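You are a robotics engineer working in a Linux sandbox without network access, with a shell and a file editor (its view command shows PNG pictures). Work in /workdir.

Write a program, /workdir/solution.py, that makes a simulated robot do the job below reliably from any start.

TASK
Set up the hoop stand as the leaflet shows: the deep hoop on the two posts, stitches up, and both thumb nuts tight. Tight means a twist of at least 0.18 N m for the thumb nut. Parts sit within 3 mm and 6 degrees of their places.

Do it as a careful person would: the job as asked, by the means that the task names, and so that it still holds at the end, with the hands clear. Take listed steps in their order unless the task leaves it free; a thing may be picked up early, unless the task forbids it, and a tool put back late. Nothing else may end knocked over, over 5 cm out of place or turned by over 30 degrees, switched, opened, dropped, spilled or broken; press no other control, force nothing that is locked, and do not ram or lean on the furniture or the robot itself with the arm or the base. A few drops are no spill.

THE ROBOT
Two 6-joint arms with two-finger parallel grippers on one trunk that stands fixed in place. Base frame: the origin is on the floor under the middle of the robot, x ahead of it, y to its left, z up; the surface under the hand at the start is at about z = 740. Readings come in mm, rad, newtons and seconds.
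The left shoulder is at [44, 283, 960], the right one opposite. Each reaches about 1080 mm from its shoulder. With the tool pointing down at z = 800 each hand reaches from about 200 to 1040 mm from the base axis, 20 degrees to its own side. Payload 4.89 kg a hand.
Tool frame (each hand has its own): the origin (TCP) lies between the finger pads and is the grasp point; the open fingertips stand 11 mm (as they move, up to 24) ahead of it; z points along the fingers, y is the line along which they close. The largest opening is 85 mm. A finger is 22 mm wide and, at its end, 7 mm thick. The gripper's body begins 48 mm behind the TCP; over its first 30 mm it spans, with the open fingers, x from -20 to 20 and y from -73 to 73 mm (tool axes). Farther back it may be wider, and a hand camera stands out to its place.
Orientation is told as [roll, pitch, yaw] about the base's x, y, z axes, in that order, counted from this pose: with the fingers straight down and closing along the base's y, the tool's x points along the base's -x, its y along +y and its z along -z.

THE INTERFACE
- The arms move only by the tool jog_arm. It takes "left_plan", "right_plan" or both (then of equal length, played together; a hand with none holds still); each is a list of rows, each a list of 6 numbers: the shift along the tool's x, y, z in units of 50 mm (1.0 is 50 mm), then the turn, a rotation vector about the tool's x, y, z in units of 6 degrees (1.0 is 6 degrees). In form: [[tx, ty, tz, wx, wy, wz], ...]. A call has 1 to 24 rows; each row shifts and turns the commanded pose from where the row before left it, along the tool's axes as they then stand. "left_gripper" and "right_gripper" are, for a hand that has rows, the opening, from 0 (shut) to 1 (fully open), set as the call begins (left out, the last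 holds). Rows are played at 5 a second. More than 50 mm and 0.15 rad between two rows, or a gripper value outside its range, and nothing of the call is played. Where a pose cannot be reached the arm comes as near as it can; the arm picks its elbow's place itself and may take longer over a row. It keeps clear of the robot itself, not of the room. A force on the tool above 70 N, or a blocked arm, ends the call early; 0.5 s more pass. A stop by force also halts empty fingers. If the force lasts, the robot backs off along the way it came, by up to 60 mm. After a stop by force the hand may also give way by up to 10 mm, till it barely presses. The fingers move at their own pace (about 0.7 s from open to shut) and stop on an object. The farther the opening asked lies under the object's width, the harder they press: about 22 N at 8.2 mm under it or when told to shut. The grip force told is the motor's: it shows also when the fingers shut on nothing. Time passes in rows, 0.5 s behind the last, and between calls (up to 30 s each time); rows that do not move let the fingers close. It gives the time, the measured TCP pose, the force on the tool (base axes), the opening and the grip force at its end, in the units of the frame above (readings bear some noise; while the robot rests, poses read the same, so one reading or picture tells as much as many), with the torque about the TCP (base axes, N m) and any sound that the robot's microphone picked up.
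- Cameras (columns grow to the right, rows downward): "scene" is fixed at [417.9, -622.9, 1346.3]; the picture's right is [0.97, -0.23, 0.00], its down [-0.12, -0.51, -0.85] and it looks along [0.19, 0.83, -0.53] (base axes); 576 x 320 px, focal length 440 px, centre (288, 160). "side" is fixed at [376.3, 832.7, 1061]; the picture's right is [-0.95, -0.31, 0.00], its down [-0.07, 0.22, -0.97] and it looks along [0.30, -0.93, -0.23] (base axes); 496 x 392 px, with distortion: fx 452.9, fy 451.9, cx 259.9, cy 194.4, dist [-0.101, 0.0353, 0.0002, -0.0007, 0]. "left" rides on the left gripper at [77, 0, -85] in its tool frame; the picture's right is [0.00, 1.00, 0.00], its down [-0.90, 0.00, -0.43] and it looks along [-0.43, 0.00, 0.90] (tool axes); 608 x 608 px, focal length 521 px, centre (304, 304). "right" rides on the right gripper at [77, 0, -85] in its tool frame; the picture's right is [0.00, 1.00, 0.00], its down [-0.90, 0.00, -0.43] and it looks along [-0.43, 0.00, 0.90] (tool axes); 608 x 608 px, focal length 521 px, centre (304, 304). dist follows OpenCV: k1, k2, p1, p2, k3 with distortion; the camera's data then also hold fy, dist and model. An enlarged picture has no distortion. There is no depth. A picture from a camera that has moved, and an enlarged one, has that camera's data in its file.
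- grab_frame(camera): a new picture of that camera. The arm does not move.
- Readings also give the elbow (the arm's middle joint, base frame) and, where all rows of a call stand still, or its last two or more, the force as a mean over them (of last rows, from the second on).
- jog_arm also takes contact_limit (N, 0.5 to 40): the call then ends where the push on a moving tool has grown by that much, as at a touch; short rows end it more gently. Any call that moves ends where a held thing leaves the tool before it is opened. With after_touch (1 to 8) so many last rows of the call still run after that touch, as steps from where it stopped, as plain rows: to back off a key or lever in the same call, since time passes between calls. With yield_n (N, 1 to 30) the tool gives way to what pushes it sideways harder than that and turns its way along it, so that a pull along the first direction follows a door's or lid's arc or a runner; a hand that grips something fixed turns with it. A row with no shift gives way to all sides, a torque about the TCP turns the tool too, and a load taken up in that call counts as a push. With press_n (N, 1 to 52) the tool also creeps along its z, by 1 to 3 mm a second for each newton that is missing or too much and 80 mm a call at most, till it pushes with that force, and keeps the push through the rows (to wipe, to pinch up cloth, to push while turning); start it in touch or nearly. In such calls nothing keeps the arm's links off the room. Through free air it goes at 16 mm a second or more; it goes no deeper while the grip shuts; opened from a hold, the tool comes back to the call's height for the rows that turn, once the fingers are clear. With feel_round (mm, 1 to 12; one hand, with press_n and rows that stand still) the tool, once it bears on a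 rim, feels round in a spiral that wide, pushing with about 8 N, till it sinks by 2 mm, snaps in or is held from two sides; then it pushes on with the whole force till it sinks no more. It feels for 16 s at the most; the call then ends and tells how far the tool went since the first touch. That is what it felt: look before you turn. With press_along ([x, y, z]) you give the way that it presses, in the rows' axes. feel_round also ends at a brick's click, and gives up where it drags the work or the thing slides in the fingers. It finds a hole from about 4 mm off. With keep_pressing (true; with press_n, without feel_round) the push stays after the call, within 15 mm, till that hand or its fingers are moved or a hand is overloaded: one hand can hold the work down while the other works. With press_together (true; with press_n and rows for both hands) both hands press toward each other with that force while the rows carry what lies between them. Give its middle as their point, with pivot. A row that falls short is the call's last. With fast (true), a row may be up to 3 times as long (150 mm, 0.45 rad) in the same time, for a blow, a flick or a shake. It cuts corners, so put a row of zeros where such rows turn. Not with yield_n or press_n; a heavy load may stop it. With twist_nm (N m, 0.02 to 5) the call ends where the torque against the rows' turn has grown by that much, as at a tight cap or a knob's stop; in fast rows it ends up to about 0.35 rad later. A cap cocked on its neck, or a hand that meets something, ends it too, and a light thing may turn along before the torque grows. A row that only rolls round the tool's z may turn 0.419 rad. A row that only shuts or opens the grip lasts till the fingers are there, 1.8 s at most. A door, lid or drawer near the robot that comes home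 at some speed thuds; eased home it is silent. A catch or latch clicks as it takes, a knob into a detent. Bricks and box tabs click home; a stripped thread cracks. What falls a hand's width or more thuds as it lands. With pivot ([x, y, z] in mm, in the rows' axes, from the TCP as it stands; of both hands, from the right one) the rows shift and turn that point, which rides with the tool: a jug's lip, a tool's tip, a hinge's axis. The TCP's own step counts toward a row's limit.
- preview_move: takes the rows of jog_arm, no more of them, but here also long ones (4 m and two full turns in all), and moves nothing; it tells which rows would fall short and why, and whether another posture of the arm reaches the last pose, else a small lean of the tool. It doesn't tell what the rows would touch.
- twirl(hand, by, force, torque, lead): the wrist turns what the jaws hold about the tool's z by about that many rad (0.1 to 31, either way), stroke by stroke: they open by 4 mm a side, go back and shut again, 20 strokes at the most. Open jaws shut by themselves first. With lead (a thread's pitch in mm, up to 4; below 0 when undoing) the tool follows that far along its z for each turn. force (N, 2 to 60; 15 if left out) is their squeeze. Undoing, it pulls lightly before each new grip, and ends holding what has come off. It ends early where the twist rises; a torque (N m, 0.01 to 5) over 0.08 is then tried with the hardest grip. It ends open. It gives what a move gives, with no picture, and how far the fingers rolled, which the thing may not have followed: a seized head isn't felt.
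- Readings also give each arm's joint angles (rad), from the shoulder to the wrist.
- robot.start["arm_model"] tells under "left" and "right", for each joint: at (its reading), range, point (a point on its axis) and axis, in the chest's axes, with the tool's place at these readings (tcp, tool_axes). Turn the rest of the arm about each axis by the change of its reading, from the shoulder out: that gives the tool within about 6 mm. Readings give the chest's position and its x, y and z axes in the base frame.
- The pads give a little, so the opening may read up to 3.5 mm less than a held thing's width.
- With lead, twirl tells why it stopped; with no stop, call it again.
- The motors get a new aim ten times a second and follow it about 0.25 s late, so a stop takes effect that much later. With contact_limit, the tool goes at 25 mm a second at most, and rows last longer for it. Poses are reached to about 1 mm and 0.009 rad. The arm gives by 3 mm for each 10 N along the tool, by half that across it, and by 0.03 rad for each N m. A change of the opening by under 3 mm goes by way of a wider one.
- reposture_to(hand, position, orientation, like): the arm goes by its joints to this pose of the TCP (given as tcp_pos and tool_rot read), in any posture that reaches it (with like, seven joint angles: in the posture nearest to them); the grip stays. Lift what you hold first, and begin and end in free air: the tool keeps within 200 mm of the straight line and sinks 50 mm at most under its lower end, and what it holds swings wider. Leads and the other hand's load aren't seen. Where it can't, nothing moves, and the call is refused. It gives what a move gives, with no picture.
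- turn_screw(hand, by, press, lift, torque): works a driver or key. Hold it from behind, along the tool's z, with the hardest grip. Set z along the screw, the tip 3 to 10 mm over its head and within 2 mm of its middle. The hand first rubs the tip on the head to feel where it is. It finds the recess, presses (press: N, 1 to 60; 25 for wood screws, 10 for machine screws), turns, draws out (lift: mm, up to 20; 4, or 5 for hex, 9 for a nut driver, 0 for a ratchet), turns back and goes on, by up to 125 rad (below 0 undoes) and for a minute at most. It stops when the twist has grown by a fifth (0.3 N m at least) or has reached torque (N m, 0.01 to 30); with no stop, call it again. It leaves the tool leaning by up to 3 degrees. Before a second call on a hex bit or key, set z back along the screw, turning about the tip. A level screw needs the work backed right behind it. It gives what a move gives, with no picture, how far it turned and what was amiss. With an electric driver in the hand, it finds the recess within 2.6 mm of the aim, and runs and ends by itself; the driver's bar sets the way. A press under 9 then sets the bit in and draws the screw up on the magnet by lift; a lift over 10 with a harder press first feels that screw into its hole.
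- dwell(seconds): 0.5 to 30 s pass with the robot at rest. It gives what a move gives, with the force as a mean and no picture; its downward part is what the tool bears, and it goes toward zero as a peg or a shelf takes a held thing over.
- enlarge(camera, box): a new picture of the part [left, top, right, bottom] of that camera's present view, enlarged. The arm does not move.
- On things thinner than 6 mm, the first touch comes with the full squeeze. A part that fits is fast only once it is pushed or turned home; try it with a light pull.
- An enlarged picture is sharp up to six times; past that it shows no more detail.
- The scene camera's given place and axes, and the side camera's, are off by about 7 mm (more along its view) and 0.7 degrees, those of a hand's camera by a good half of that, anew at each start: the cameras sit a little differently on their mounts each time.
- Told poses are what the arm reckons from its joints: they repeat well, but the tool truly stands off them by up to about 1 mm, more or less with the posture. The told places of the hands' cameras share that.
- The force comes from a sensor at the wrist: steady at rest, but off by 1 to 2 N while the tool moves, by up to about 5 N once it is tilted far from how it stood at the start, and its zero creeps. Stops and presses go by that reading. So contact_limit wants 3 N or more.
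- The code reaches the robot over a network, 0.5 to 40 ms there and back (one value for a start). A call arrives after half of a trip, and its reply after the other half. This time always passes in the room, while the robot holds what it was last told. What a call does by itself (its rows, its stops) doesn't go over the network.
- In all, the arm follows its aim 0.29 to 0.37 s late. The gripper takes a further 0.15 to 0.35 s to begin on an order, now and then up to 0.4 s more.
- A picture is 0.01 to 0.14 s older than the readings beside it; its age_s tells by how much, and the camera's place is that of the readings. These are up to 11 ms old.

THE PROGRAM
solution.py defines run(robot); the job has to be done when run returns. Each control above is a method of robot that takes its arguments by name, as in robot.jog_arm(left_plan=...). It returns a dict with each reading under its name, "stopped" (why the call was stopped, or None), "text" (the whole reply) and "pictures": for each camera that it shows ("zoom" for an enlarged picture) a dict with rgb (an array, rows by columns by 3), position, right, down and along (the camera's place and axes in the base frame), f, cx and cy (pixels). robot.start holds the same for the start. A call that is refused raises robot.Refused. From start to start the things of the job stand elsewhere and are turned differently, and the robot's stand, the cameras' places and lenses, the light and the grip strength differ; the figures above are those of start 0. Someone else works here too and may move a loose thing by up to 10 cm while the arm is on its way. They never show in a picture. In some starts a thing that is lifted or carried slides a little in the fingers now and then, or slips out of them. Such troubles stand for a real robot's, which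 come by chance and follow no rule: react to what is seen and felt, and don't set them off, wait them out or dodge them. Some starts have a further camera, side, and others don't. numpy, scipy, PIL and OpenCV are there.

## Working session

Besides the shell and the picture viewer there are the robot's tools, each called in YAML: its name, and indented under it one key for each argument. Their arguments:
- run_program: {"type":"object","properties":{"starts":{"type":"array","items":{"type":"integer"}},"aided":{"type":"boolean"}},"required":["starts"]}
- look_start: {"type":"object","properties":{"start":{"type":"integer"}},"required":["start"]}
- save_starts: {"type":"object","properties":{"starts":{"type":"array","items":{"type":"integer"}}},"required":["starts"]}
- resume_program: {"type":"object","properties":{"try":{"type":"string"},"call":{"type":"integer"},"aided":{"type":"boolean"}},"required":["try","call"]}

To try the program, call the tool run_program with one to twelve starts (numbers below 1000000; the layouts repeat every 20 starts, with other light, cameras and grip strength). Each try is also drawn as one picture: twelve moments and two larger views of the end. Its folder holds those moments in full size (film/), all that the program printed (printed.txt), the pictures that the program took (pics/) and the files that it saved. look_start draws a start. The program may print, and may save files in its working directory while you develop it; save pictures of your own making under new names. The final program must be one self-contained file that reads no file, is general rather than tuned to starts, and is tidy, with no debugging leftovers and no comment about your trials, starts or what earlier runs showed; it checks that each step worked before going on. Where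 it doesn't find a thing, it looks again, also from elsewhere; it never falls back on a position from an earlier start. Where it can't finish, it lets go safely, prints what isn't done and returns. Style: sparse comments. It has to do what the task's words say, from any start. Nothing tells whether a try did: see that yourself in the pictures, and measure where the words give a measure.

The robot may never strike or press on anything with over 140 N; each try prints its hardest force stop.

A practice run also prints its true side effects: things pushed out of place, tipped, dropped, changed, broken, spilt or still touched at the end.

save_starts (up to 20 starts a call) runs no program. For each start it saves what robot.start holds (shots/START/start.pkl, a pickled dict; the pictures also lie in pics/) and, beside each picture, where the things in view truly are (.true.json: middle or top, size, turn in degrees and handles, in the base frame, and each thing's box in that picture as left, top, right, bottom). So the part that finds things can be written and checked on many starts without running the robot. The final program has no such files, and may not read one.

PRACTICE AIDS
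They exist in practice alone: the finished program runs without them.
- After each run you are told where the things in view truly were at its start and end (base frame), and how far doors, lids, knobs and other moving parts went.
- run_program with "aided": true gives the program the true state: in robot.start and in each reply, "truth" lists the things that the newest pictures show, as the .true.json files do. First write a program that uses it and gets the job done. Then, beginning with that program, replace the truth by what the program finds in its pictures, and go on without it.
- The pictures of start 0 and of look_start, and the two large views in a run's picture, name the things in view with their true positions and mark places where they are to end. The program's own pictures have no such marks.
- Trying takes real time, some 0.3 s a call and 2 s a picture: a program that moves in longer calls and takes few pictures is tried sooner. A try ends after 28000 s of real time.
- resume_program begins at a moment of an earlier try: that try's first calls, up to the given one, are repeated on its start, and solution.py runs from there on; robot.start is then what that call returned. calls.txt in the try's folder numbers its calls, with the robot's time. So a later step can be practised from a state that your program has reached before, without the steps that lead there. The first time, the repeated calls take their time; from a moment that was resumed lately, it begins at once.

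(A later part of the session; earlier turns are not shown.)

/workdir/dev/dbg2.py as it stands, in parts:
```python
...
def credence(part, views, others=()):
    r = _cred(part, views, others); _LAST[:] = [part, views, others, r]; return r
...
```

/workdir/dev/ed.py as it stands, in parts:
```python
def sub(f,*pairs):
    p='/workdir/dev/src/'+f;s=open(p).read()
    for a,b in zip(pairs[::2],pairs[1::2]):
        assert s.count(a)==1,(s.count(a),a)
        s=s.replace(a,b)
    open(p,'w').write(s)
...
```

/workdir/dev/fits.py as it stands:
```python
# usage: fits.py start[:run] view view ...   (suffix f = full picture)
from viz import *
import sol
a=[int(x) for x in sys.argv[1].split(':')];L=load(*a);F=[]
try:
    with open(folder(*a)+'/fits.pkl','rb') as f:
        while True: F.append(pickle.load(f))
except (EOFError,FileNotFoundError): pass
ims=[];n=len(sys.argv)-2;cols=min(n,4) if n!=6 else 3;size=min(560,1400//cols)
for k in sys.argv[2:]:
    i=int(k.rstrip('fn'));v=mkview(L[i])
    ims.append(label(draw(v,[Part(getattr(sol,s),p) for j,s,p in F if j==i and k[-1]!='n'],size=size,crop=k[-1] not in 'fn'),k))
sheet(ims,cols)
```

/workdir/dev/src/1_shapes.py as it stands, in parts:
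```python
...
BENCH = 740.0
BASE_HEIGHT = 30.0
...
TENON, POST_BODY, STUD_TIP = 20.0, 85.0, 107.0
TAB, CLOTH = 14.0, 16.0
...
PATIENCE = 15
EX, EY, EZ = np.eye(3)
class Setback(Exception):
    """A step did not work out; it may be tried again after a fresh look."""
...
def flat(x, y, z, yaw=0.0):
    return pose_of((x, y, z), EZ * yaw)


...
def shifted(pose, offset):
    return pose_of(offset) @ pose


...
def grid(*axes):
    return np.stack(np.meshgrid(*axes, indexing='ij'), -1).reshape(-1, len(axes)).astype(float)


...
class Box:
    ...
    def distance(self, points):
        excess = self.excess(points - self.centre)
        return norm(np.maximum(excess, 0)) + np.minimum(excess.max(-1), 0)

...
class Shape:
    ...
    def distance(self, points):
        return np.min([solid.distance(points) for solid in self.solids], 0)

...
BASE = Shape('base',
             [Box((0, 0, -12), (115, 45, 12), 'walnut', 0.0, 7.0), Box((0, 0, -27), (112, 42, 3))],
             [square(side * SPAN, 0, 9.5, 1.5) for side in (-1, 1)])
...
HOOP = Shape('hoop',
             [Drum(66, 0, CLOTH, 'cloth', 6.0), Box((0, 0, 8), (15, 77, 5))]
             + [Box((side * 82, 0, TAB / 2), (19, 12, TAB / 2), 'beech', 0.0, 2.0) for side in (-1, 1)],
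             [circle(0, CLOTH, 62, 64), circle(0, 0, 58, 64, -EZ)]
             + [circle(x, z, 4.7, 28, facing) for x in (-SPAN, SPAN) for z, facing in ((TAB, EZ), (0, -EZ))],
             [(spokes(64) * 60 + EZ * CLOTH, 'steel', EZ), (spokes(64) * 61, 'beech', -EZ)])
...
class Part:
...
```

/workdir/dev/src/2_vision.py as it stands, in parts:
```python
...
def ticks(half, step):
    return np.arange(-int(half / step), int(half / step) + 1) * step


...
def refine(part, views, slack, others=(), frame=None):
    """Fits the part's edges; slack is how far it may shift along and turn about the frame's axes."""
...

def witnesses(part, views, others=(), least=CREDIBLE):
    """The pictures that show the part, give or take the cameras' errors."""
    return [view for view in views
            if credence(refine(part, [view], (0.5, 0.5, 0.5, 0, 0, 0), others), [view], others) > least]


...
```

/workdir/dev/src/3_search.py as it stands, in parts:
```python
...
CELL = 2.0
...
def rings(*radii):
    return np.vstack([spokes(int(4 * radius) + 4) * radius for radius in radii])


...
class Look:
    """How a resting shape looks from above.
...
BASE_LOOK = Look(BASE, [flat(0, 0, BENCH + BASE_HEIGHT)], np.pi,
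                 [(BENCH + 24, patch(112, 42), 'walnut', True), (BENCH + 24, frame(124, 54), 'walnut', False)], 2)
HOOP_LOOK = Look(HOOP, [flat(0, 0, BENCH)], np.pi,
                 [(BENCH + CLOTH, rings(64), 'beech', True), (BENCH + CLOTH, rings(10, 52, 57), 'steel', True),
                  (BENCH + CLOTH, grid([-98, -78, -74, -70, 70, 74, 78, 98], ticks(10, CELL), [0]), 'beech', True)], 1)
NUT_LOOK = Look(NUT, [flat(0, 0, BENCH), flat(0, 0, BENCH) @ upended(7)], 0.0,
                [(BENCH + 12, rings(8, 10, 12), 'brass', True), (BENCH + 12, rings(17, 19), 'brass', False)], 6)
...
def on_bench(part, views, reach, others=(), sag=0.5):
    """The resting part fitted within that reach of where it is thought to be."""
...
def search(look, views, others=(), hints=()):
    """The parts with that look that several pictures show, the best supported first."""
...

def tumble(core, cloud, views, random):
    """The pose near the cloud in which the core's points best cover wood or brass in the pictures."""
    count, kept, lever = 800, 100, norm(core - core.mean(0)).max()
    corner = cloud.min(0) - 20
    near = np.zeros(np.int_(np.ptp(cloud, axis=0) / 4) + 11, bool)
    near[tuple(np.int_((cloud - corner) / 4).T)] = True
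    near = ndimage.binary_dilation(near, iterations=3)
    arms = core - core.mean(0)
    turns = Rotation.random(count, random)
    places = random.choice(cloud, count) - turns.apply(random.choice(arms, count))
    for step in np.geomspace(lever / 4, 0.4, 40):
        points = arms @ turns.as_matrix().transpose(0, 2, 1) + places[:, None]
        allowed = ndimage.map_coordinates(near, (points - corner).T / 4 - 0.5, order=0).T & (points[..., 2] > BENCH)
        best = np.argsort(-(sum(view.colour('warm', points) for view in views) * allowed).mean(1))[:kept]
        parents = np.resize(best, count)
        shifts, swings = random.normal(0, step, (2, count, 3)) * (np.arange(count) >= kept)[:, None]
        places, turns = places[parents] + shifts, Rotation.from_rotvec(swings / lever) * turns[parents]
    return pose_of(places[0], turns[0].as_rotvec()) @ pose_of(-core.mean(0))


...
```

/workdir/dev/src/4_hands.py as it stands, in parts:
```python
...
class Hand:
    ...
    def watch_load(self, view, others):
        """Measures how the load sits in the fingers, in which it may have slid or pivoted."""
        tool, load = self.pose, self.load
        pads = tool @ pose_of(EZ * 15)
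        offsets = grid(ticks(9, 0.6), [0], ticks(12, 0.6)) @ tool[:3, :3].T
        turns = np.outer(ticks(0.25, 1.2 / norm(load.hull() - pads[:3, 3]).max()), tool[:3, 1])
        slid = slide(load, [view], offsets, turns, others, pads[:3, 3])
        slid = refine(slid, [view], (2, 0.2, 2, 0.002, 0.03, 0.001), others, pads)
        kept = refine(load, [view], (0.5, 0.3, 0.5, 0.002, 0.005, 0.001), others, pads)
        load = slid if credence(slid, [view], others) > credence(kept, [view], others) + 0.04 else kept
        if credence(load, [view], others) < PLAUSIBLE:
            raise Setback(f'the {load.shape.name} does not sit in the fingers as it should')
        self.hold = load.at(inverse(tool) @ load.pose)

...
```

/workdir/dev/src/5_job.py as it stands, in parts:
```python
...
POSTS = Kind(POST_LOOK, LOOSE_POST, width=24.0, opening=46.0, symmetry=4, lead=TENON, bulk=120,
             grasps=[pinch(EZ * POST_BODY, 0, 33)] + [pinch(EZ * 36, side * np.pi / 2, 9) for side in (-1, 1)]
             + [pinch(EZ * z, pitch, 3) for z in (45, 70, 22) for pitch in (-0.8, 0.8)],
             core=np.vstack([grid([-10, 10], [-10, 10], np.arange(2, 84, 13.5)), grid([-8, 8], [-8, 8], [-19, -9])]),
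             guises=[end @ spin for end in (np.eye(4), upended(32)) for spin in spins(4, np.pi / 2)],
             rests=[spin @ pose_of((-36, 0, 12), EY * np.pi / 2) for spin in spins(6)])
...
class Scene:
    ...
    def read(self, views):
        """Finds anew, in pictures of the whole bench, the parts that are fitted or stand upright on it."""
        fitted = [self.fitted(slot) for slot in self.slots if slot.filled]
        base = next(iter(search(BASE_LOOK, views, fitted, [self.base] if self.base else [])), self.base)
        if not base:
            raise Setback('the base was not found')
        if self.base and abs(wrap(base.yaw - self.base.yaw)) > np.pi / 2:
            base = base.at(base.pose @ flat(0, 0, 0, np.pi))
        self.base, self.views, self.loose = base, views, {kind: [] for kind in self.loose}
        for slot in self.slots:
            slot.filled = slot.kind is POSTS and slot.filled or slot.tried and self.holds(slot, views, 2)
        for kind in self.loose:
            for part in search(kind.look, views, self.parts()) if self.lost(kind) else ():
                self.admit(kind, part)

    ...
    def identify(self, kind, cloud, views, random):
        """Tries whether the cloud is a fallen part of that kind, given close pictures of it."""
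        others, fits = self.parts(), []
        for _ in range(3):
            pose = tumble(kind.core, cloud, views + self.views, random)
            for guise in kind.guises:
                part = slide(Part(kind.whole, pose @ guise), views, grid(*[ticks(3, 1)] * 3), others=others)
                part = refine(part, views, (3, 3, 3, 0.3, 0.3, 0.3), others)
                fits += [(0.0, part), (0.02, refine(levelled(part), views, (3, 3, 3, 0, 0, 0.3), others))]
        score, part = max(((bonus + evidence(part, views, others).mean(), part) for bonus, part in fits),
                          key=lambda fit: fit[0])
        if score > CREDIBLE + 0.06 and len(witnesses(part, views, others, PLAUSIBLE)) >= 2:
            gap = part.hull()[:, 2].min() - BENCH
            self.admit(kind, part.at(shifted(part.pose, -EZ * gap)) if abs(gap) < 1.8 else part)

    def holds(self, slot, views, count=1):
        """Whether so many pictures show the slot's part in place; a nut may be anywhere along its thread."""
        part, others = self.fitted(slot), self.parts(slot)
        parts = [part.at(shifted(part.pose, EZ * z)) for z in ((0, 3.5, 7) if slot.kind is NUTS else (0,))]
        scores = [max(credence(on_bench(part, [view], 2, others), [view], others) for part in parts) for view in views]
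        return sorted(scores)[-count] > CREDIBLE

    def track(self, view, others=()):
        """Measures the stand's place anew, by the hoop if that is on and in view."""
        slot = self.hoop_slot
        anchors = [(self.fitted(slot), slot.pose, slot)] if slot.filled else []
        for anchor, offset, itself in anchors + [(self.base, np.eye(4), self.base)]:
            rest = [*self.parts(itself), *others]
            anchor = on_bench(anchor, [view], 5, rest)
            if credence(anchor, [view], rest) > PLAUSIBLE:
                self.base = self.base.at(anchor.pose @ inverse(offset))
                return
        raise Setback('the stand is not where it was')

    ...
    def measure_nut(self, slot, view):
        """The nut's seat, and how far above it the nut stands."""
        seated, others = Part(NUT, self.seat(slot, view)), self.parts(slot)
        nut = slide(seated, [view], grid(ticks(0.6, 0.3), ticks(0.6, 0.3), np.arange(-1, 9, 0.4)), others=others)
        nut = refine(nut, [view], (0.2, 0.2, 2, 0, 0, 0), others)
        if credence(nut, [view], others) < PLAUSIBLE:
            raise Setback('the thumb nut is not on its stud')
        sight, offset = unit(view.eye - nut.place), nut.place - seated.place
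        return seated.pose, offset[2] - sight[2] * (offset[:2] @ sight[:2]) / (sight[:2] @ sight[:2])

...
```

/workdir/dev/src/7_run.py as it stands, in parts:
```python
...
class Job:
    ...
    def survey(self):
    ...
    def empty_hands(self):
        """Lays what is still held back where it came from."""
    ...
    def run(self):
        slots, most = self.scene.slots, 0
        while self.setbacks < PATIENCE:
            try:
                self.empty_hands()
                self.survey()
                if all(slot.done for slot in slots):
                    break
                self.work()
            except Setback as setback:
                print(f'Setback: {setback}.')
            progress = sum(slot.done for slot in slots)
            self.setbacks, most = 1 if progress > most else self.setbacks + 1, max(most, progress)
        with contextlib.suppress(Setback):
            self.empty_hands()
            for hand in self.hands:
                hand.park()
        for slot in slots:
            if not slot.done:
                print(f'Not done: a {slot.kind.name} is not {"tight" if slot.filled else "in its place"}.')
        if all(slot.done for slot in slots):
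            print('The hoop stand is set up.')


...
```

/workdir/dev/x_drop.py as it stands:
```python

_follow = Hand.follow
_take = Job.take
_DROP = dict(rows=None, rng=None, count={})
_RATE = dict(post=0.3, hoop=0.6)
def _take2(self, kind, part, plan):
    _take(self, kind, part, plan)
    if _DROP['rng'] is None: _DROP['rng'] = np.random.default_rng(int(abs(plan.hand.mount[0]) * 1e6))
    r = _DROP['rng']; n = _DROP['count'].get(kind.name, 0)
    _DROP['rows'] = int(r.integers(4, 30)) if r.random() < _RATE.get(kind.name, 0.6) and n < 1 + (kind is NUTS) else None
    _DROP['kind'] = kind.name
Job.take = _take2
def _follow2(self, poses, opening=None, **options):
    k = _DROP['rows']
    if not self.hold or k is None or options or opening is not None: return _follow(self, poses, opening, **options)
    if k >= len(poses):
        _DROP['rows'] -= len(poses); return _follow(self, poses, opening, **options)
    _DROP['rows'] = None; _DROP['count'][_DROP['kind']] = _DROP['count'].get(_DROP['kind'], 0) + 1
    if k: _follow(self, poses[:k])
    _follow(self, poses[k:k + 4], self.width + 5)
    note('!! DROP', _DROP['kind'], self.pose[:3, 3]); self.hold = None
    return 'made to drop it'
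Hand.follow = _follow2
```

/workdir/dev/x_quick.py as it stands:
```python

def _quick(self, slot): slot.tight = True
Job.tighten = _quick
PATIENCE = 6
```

```bash
cd /workdir; grep -e '^< read' runs/021_start21/log.txt | cut -c1-100; grep -v '  view' runs/021_start21/log.txt | awk '/take  thumb nut t\[419/{f=1} f' | grep -e '^< track' -e '^< watch' -e '^!!' | head -12 | cut -c1-150; cd dev; export OMP_NUM_THREADS=1; python3 fits.py 21:021 60n 61n 62n 63n 64n 64
```

```text
< read  b[550.8, -8.9, 770.0] r[0.0, 0.0, 1.183]; h[571.6, 256.8, 739.6] r[0.0, -0.0, 0.064]; p[424.
< read  b[550.8, -8.8, 770.4] r[0.0, 0.0, 1.186]; t[421.5, 189.8, 740.0] r[-0.0, 0.0, 0.0]; t[365.5,
< read  b[550.5, -8.7, 770.3] r[-0.0, 0.0, 1.182]; t[421.8, 189.8, 739.9] r[-0.0, 0.0, -0.0] filled 
< read  b[550.6, -8.9, 770.4] r[-0.0, 0.0, 1.184] filled 11110 TRUE nut [423, 30, 753] y-179 t90 (10
< read  b[550.8, -8.9, 770.4] r[-0.0, 0.0, 1.183] filled 11110 TRUE nut [423, 30, 753] y-179 t90 (9 
< read  b[550.8, -9.0, 770.0] r[-0.0, -0.0, 1.184] filled 11110 TRUE nut [423, 30, 753] y-179 t90 (9
< read  b[551.3, -9.1, 769.9] r[-0.0, -0.0, 1.185] filled 11110 TRUE nut [423, 30, 753] y-179 t90 (9
< read  b[550.9, -8.9, 770.1] r[-0.0, -0.0, 1.185] filled 11110 TRUE nut [423, 30, 753] y-179 t90 (8
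< read  b[550.9, -9.0, 770.1] r[-0.0, -0.0, 1.186] filled 11110 TRUE nut [423, 30, 753] y-179 t90 (9
< read  b[551.0, -8.9, 770.3] r[-0.0, -0.0, 1.184]; t[421.2, 6.4, 754.0] r[3.142, 0.0, 0.0] filled 1
< read  b[550.6, -8.8, 770.2] r[-0.0, -0.0, 1.182]; t[380.6, -53.7, 754.0] r[-3.142, 0.0, 0.0] fille
< read  b[564.7, -16.9, 771.3] r[-0.0, -0.0, 1.031]; t[419.9, -80.6, 740.0] r[0.0, 0.0, 0.0] filled 
< read  b[564.7, -16.9, 771.3] r[-0.0, -0.0, 1.031]; t[420.6, -81.3, 740.0] r[-0.0, 0.0, 0.0] filled
< read  b[564.7, -16.9, 771.3] r[-0.0, -0.0, 1.031]; t[419.9, -81.1, 740.0] r[0.0, -0.0, 0.0] filled
< read  b[564.7, -16.9, 771.3] r[-0.0, -0.0, 1.031]; t[420.0, -81.0, 740.0] r[0.0, -0.0, -0.0] fille
< read  b[564.7, -16.9, 771.3] r[-0.0, -0.0, 1.031]; t[420.3, -81.2, 740.0] r[0.0, 0.0, 0.0] filled 
< read  b[564.7, -16.9, 771.3] r[-0.0, -0.0, 1.031]; t[420.1, -80.6, 740.1] r[0.0, 0.0, 0.0] filled 
< watch_load  v373 t[517.5, -89.6, 902.2] r[-0.002, 0.001, 1.176] [0.86 0.79 0.95  nan] hold t[-0.6, -0.6, 27.3] r[3.142, 0.001, 3.142] 
< track  v373 h[552.0, -8.8, 855.4] r[-0.0, -0.0, 1.188] [0.58  nan 0.93  nan] 
< watch_load  v374 t[518.8, -90.4, 901.8] r[-0.002, 0.001, 1.185] [0.81 1.   0.94  nan] hold t[-0.5, -0.5, 27.1] r[3.142, 0.001, 3.142] 
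< track  v374 h[558.3, -12.4, 855.5] r[-0.0, -0.0, 1.115] [0.63  nan 0.95  nan] 
< watch_load  v375 t[519.5, -90.5, 882.7] r[-0.002, -0.0, 1.115] [0.84 0.68 0.87  nan] hold t[-0.7, -0.8, 26.4] r[-3.142, 0.002, -3.142] 
< watch_load  v376 t[518.6, -91.7, 900.8] r[-0.002, 0.0, 1.115] [0.82 1.   0.94  nan] hold t[0.0, -1.0, 25.7] r[-3.141, 0.002, -3.142] 
< track  v376 h[561.8, -14.5, 855.6] r[-0.0, -0.0, 1.071] [0.63  nan 0.93  nan] 
< watch_load  v377 t[518.7, -90.9, 902.9] r[-0.002, 0.0, 1.073] [0.78 0.86 0.94  nan] hold t[0.1, -0.9, 25.6] r[-3.141, 0.002, -3.142] 
< track  v377 h[565.0, -16.5, 855.6] r[-0.0, -0.0, 1.032] [0.51  nan 0.99  nan] 
< watch_load  v378 t[517.5, -93.4, 884.4] r[0.0, 0.005, 1.03] [0.73 0.79 0.89  nan] hold t[1.9, -0.8, 21.8] r[-3.141, -0.003, -3.142] 
< watch_load  v379 t[517.2, -92.5, 901.3] r[-0.002, 0.004, 1.03] [0.75 0.89 0.95  nan] hold t[1.9, -0.8, 21.7] r[-3.141, -0.002, -3.142] 
< track  v379 h[565.8, -17.1, 855.8] r[-0.0, -0.0, 1.02] [0.53  nan 0.98  nan] 
```

View /workdir/dev/v.png

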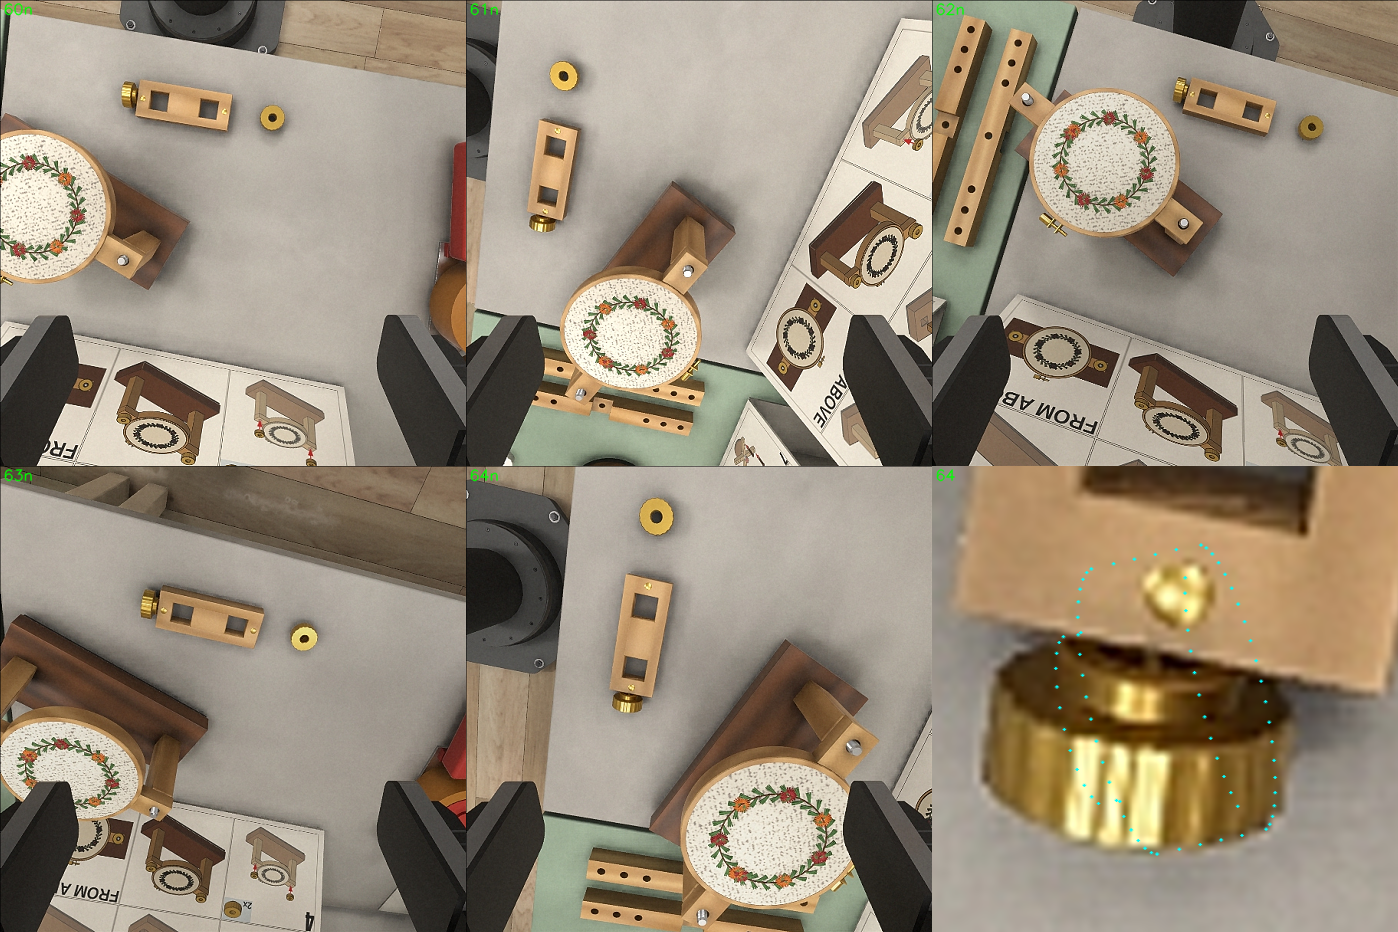

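```bash
cd /workdir/dev; export OMP_NUM_THREADS=1; cat > e1.py <<'EOF'
from ed import *
sub('3_search.py',
'''def tumble(core, cloud, views, random):
    """The pose near the cloud in which the core's points best cover wood or brass in the pictures."""''',
'''def tumble(core, cloud, views, others, random):
    """The pose near the cloud, and outside the other parts, in which the core best covers wood or brass."""''',
'''    near = ndimage.binary_dilation(near, iterations=3)
''','''    near = ndimage.binary_dilation(near, iterations=3)
    for other in others:
        near[near] = other.distance(corner + 4 * np.argwhere(near) + 2) > -1
''',
'''HOOP_LOOK = Look(HOOP, [flat(0, 0, BENCH)], np.pi,
                 [(BENCH + CLOTH, rings(64), 'beech', True), (BENCH + CLOTH, rings(10, 52, 57), 'steel', True),
                  (BENCH + CLOTH, grid([-98, -78, -74, -70, 70, 74, 78, 98], ticks(10, CELL), [0]), 'beech', True)], 1)
''','''HOOP_LOOK, MOUNTED_HOOP_LOOK = (
    Look(HOOP, [flat(0, 0, z)], np.pi,
         [(z + CLOTH, rings(64), 'beech', True), (z + CLOTH, rings(10, 52, 57), 'steel', True),
          (z + CLOTH, grid([-98, -78, -74, -70, 70, 74, 78, 98], ticks(10, CELL), [0]), 'beech', True)], 1)
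    for z in (BENCH, BENCH + BASE_HEIGHT + POST_BODY))
''')
sub('5_job.py', "tumble(kind.core, cloud, views + self.views, random)", "tumble(kind.core, cloud, views + self.views, others, random)",
'''        base = next(iter(search(BASE_LOOK, views, fitted, [self.base] if self.base else [])), self.base)
''','''        hints = [self.base] if self.base else []
        if self.hoop_slot.filled:
            hints += [Part(BASE, shifted(hoop.pose, -EZ * POST_BODY)) for hoop in search(MOUNTED_HOOP_LOOK, views)]
        base = next(iter(search(BASE_LOOK, views, fitted, hints) or hints[::-1]), None)
''',
'''            slot.filled = slot.kind is POSTS and slot.filled or slot.tried and self.holds(slot, views, 2)
''','''            slot.filled = slot.filled or slot.tried and self.holds(slot, views, 2)
''',
'''            anchor = on_bench(anchor, [view], 5, rest)
''','''            unmoved = refine(anchor, [view], (2, 2, 0.5, 0, 0, 0.005), rest)
            anchor = likelier(unmoved, on_bench(anchor, [view], 5, rest), view, rest)
''',
'''            raise Setback('the thumb nut is not on its stud')''','''            slot.filled = False
            raise Setback('the thumb nut is not on its stud')''')
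sub('2_vision.py', "def witnesses(", '''def likelier(expected, rival, view, others):
    """Of two fits the expected one, unless the picture clearly speaks for the other."""
    return rival if credence(rival, [view], others) > credence(expected, [view], others) + 0.04 else expected


def witnesses(''')
sub('4_hands.py', "        load = slid if credence(slid, [view], others) > credence(kept, [view], others) + 0.04 else kept\n",
"        load = likelier(kept, slid, view, others)\n")
sub('7_run.py', '''        while self.setbacks < PATIENCE:
            try:
                self.empty_hands()
                self.survey()
                if all(slot.done for slot in slots):
                    break
''','''        while most < len(slots) and self.setbacks < PATIENCE:
            try:
                self.empty_hands()
                self.survey()
''')
EOF
python3 e1.py; cat build.sh; cd ..; sh dev/build.sh dev/dbg.py dev/dbg2.py; cd dev; python3 t11.py 21:21:2:3:4 2>&1 | cut -c1-200
```

```text
cd /workdir; cat dev/src/[0-9]_*.py > dev/sol.py
if [ -n "$1" ]; then cat dev/sol.py "$@" > solution.py; else cp dev/sol.py solution.py; fi
21 2 thumb nut found [423.00  27.00 753.00] [ 0.01 -1.00  0.00] [0.82 0.84] alt [array([0.73, 0.36, 0.81])] 6s [([423.0, 30.0, 753.0], 90)]
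21 3 thumb nut found [423.00  28.00 753.00] [ 0.02 -1.00  0.00] [0.86 0.85] alt [array([0.75, 0.38, 0.81])] 7s [([423.0, 30.0, 753.0], 90)]
21 4 thumb nut found [423.00  28.00 753.00] [ 0.01 -1.00  0.00] [0.87 0.86] alt [array([0.77, 0.33, 0.81])] 7s [([423.0, 30.0, 753.0], 90)]
```

```bash
cd /workdir; sh dev/build.sh dev/dbg.py dev/dbg2.py dev/x_quick.py dev/x_drop.py; python3 -c "import solution"; cat dev/dbg2.py | head -60; grep -c '^< identify' runs/01[5-9]*/log.txt runs/020*/log.txt | grep -v ':0'
```

```text
import warnings; warnings.filterwarnings('ignore', message='Gimbal')

def _desc(x):
    if isinstance(x, Part): return '%s%s r%s' % (x.shape.name[0], np.round(x.place, 1).tolist(), np.round(Rotation.from_matrix(x.pose[:3, :3]).as_euler('xyz'), 3).tolist())
    if isinstance(x, Hand): return x.side
    if isinstance(x, Slot): return '%s%+d' % (x.kind.name, x.end)
    if isinstance(x, Kind): return x.shape.name
    if isinstance(x, Look): return x.shape.name
    if isinstance(x, View): return 'v%d' % x.index
    if isinstance(x, np.ndarray): return '%s z%s' % (np.round(x[:3, 3], 1).tolist(), np.round(x[:3, 2], 2).tolist()) if x.shape == (4, 4) else str(np.round(x, 4).tolist()) if x.size < 8 else '%d@%s' % (len(x), x.mean(0).round().tolist())
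    if isinstance(x, (tuple, list)): return '(' + ', '.join(map(_desc, x)) + ')' if len(x) < 4 else '[%d from %s]' % (len(x), _desc(x[0]))
    if isinstance(x, (float, np.floating)): return '%.3f' % x
    return str(x) if isinstance(x, (int, str, bool, np.bool_, type(None))) else ''
def _draw(view, part):
    with open('fits.pkl', 'ab') as f:
        _pk.dump((view.index, [k for k, v in globals().items() if v is part.shape][0], part.pose), f)
def _trace(cls, name, pre=True, extra=None):
    if not hasattr(cls, name): return
    f = getattr(cls, name)
    def g(*a, **k):
        if pre: note('>', name, *map(_desc, a))
        t = _tm.process_time()
        try: r = f(*a, **k)
        except Setback as e:
            if not getattr(e, 'told', 0): note('!!', name, e, _last() if _LAST and ('not where' in str(e) or 'not sit' in str(e)) else ''); e.told = 1
            raise
        t = _tm.process_time() - t
        if r is not None or extra: note('<', name, _desc(r) if r is not None else '', extra(r, *a, **k) if extra else '', '(%.0f s)' % t if t > 4 else '')
        return r
    setattr(cls, name, g)
_LAST = []
_cred = credence
def credence(part, views, others=()):
    r = _cred(part, views, others); _LAST[:] = [part, views, others, r]; return r
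def _last(*a, **k):
    part, views, others, r = _LAST; _draw(views[0], part)
    return '%s %s %s' % (_desc(views[0]), _desc(part), np.round(support(part, views[0], others), 2))
def _state(r, s, *a):
    name = lambda p: ([k for k, v in globals().items() if v is p.shape][0], p.pose)
    with open('states.pkl', 'ab') as f:
        _pk.dump(dict(views=[v.index for v in s.views], middle=s.middle, base=s.base.pose, slots=[(t.tried, t.filled, t.tight) for t in s.slots],
                      loose={k.name: [name(p) for p in v] for k, v in s.loose.items()}), f)
    return '; '.join(map(_desc, [s.base] + sum(s.loose.values(), []))) + ' filled ' + ''.join(str(int(t.filled)) for t in s.slots) + ' TRUE ' + '; '.join(
        '%s %s y%d t%d' % (k[0].split()[-1], [int(c) for c in k[1]], *v) for k, v in _TRUTH.items() if v[1] > 2)
_EV = []
_evid = evidence
def evidence(part, views, others=()):
    r = _evid(part, views, others)
    if len(views) == 5: _EV.append((r.mean(), part, r))
    return r
def _seen(r, s, kind, cloud, views, *a):
    _, part, ev = max(_EV[-6 * len(kind.guises):], key=lambda e: e[0]); _EV.clear()
    for v in views: _draw(v, part)
    return '%s %s %s lost %d' % (_desc(views[0]), _desc(part), ev.round(2), s.lost(kind))
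for _n in ('survey', 'take', 'lower_onto', 'fill', 'shift', 'tighten', 'run_down', 'turn_over', 'drag'): _trace(Job, _n)
_trace(Job, 'calibrate', False, lambda r, s, h, *a: _desc(h) + _desc(h.mount))
_trace(Planner, 'fit', False)
_trace(Planner, 'detour', False); _trace(Planner, 'drag', False)
_trace(Job, 'set_down'); _trace(Planner, 'route', False, lambda r, s, h, e: '%s' % [p[:3, 3].round().tolist() for p in r])
_trace(Scene, 'measure_nut', False, _last)
runs/015_start7/log.txt:14
runs/015_start8/log.txt:19
runs/016_start10/log.txt:1
runs/016_start11/log.txt:5
runs/016_start12/log.txt:2
runs/016_start9/log.txt:1
runs/017_start13/log.txt:31
runs/019_start15/log.txt:6
runs/019_start20/log.txt:20
runs/019_start21/log.txt:5
runs/020_start21/log.txt:21
runs/020_start22/log.txt:2
runs/020_start23/log.txt:16
runs/020_start24/log.txt:11
runs/020_start25/log.txt:4
```

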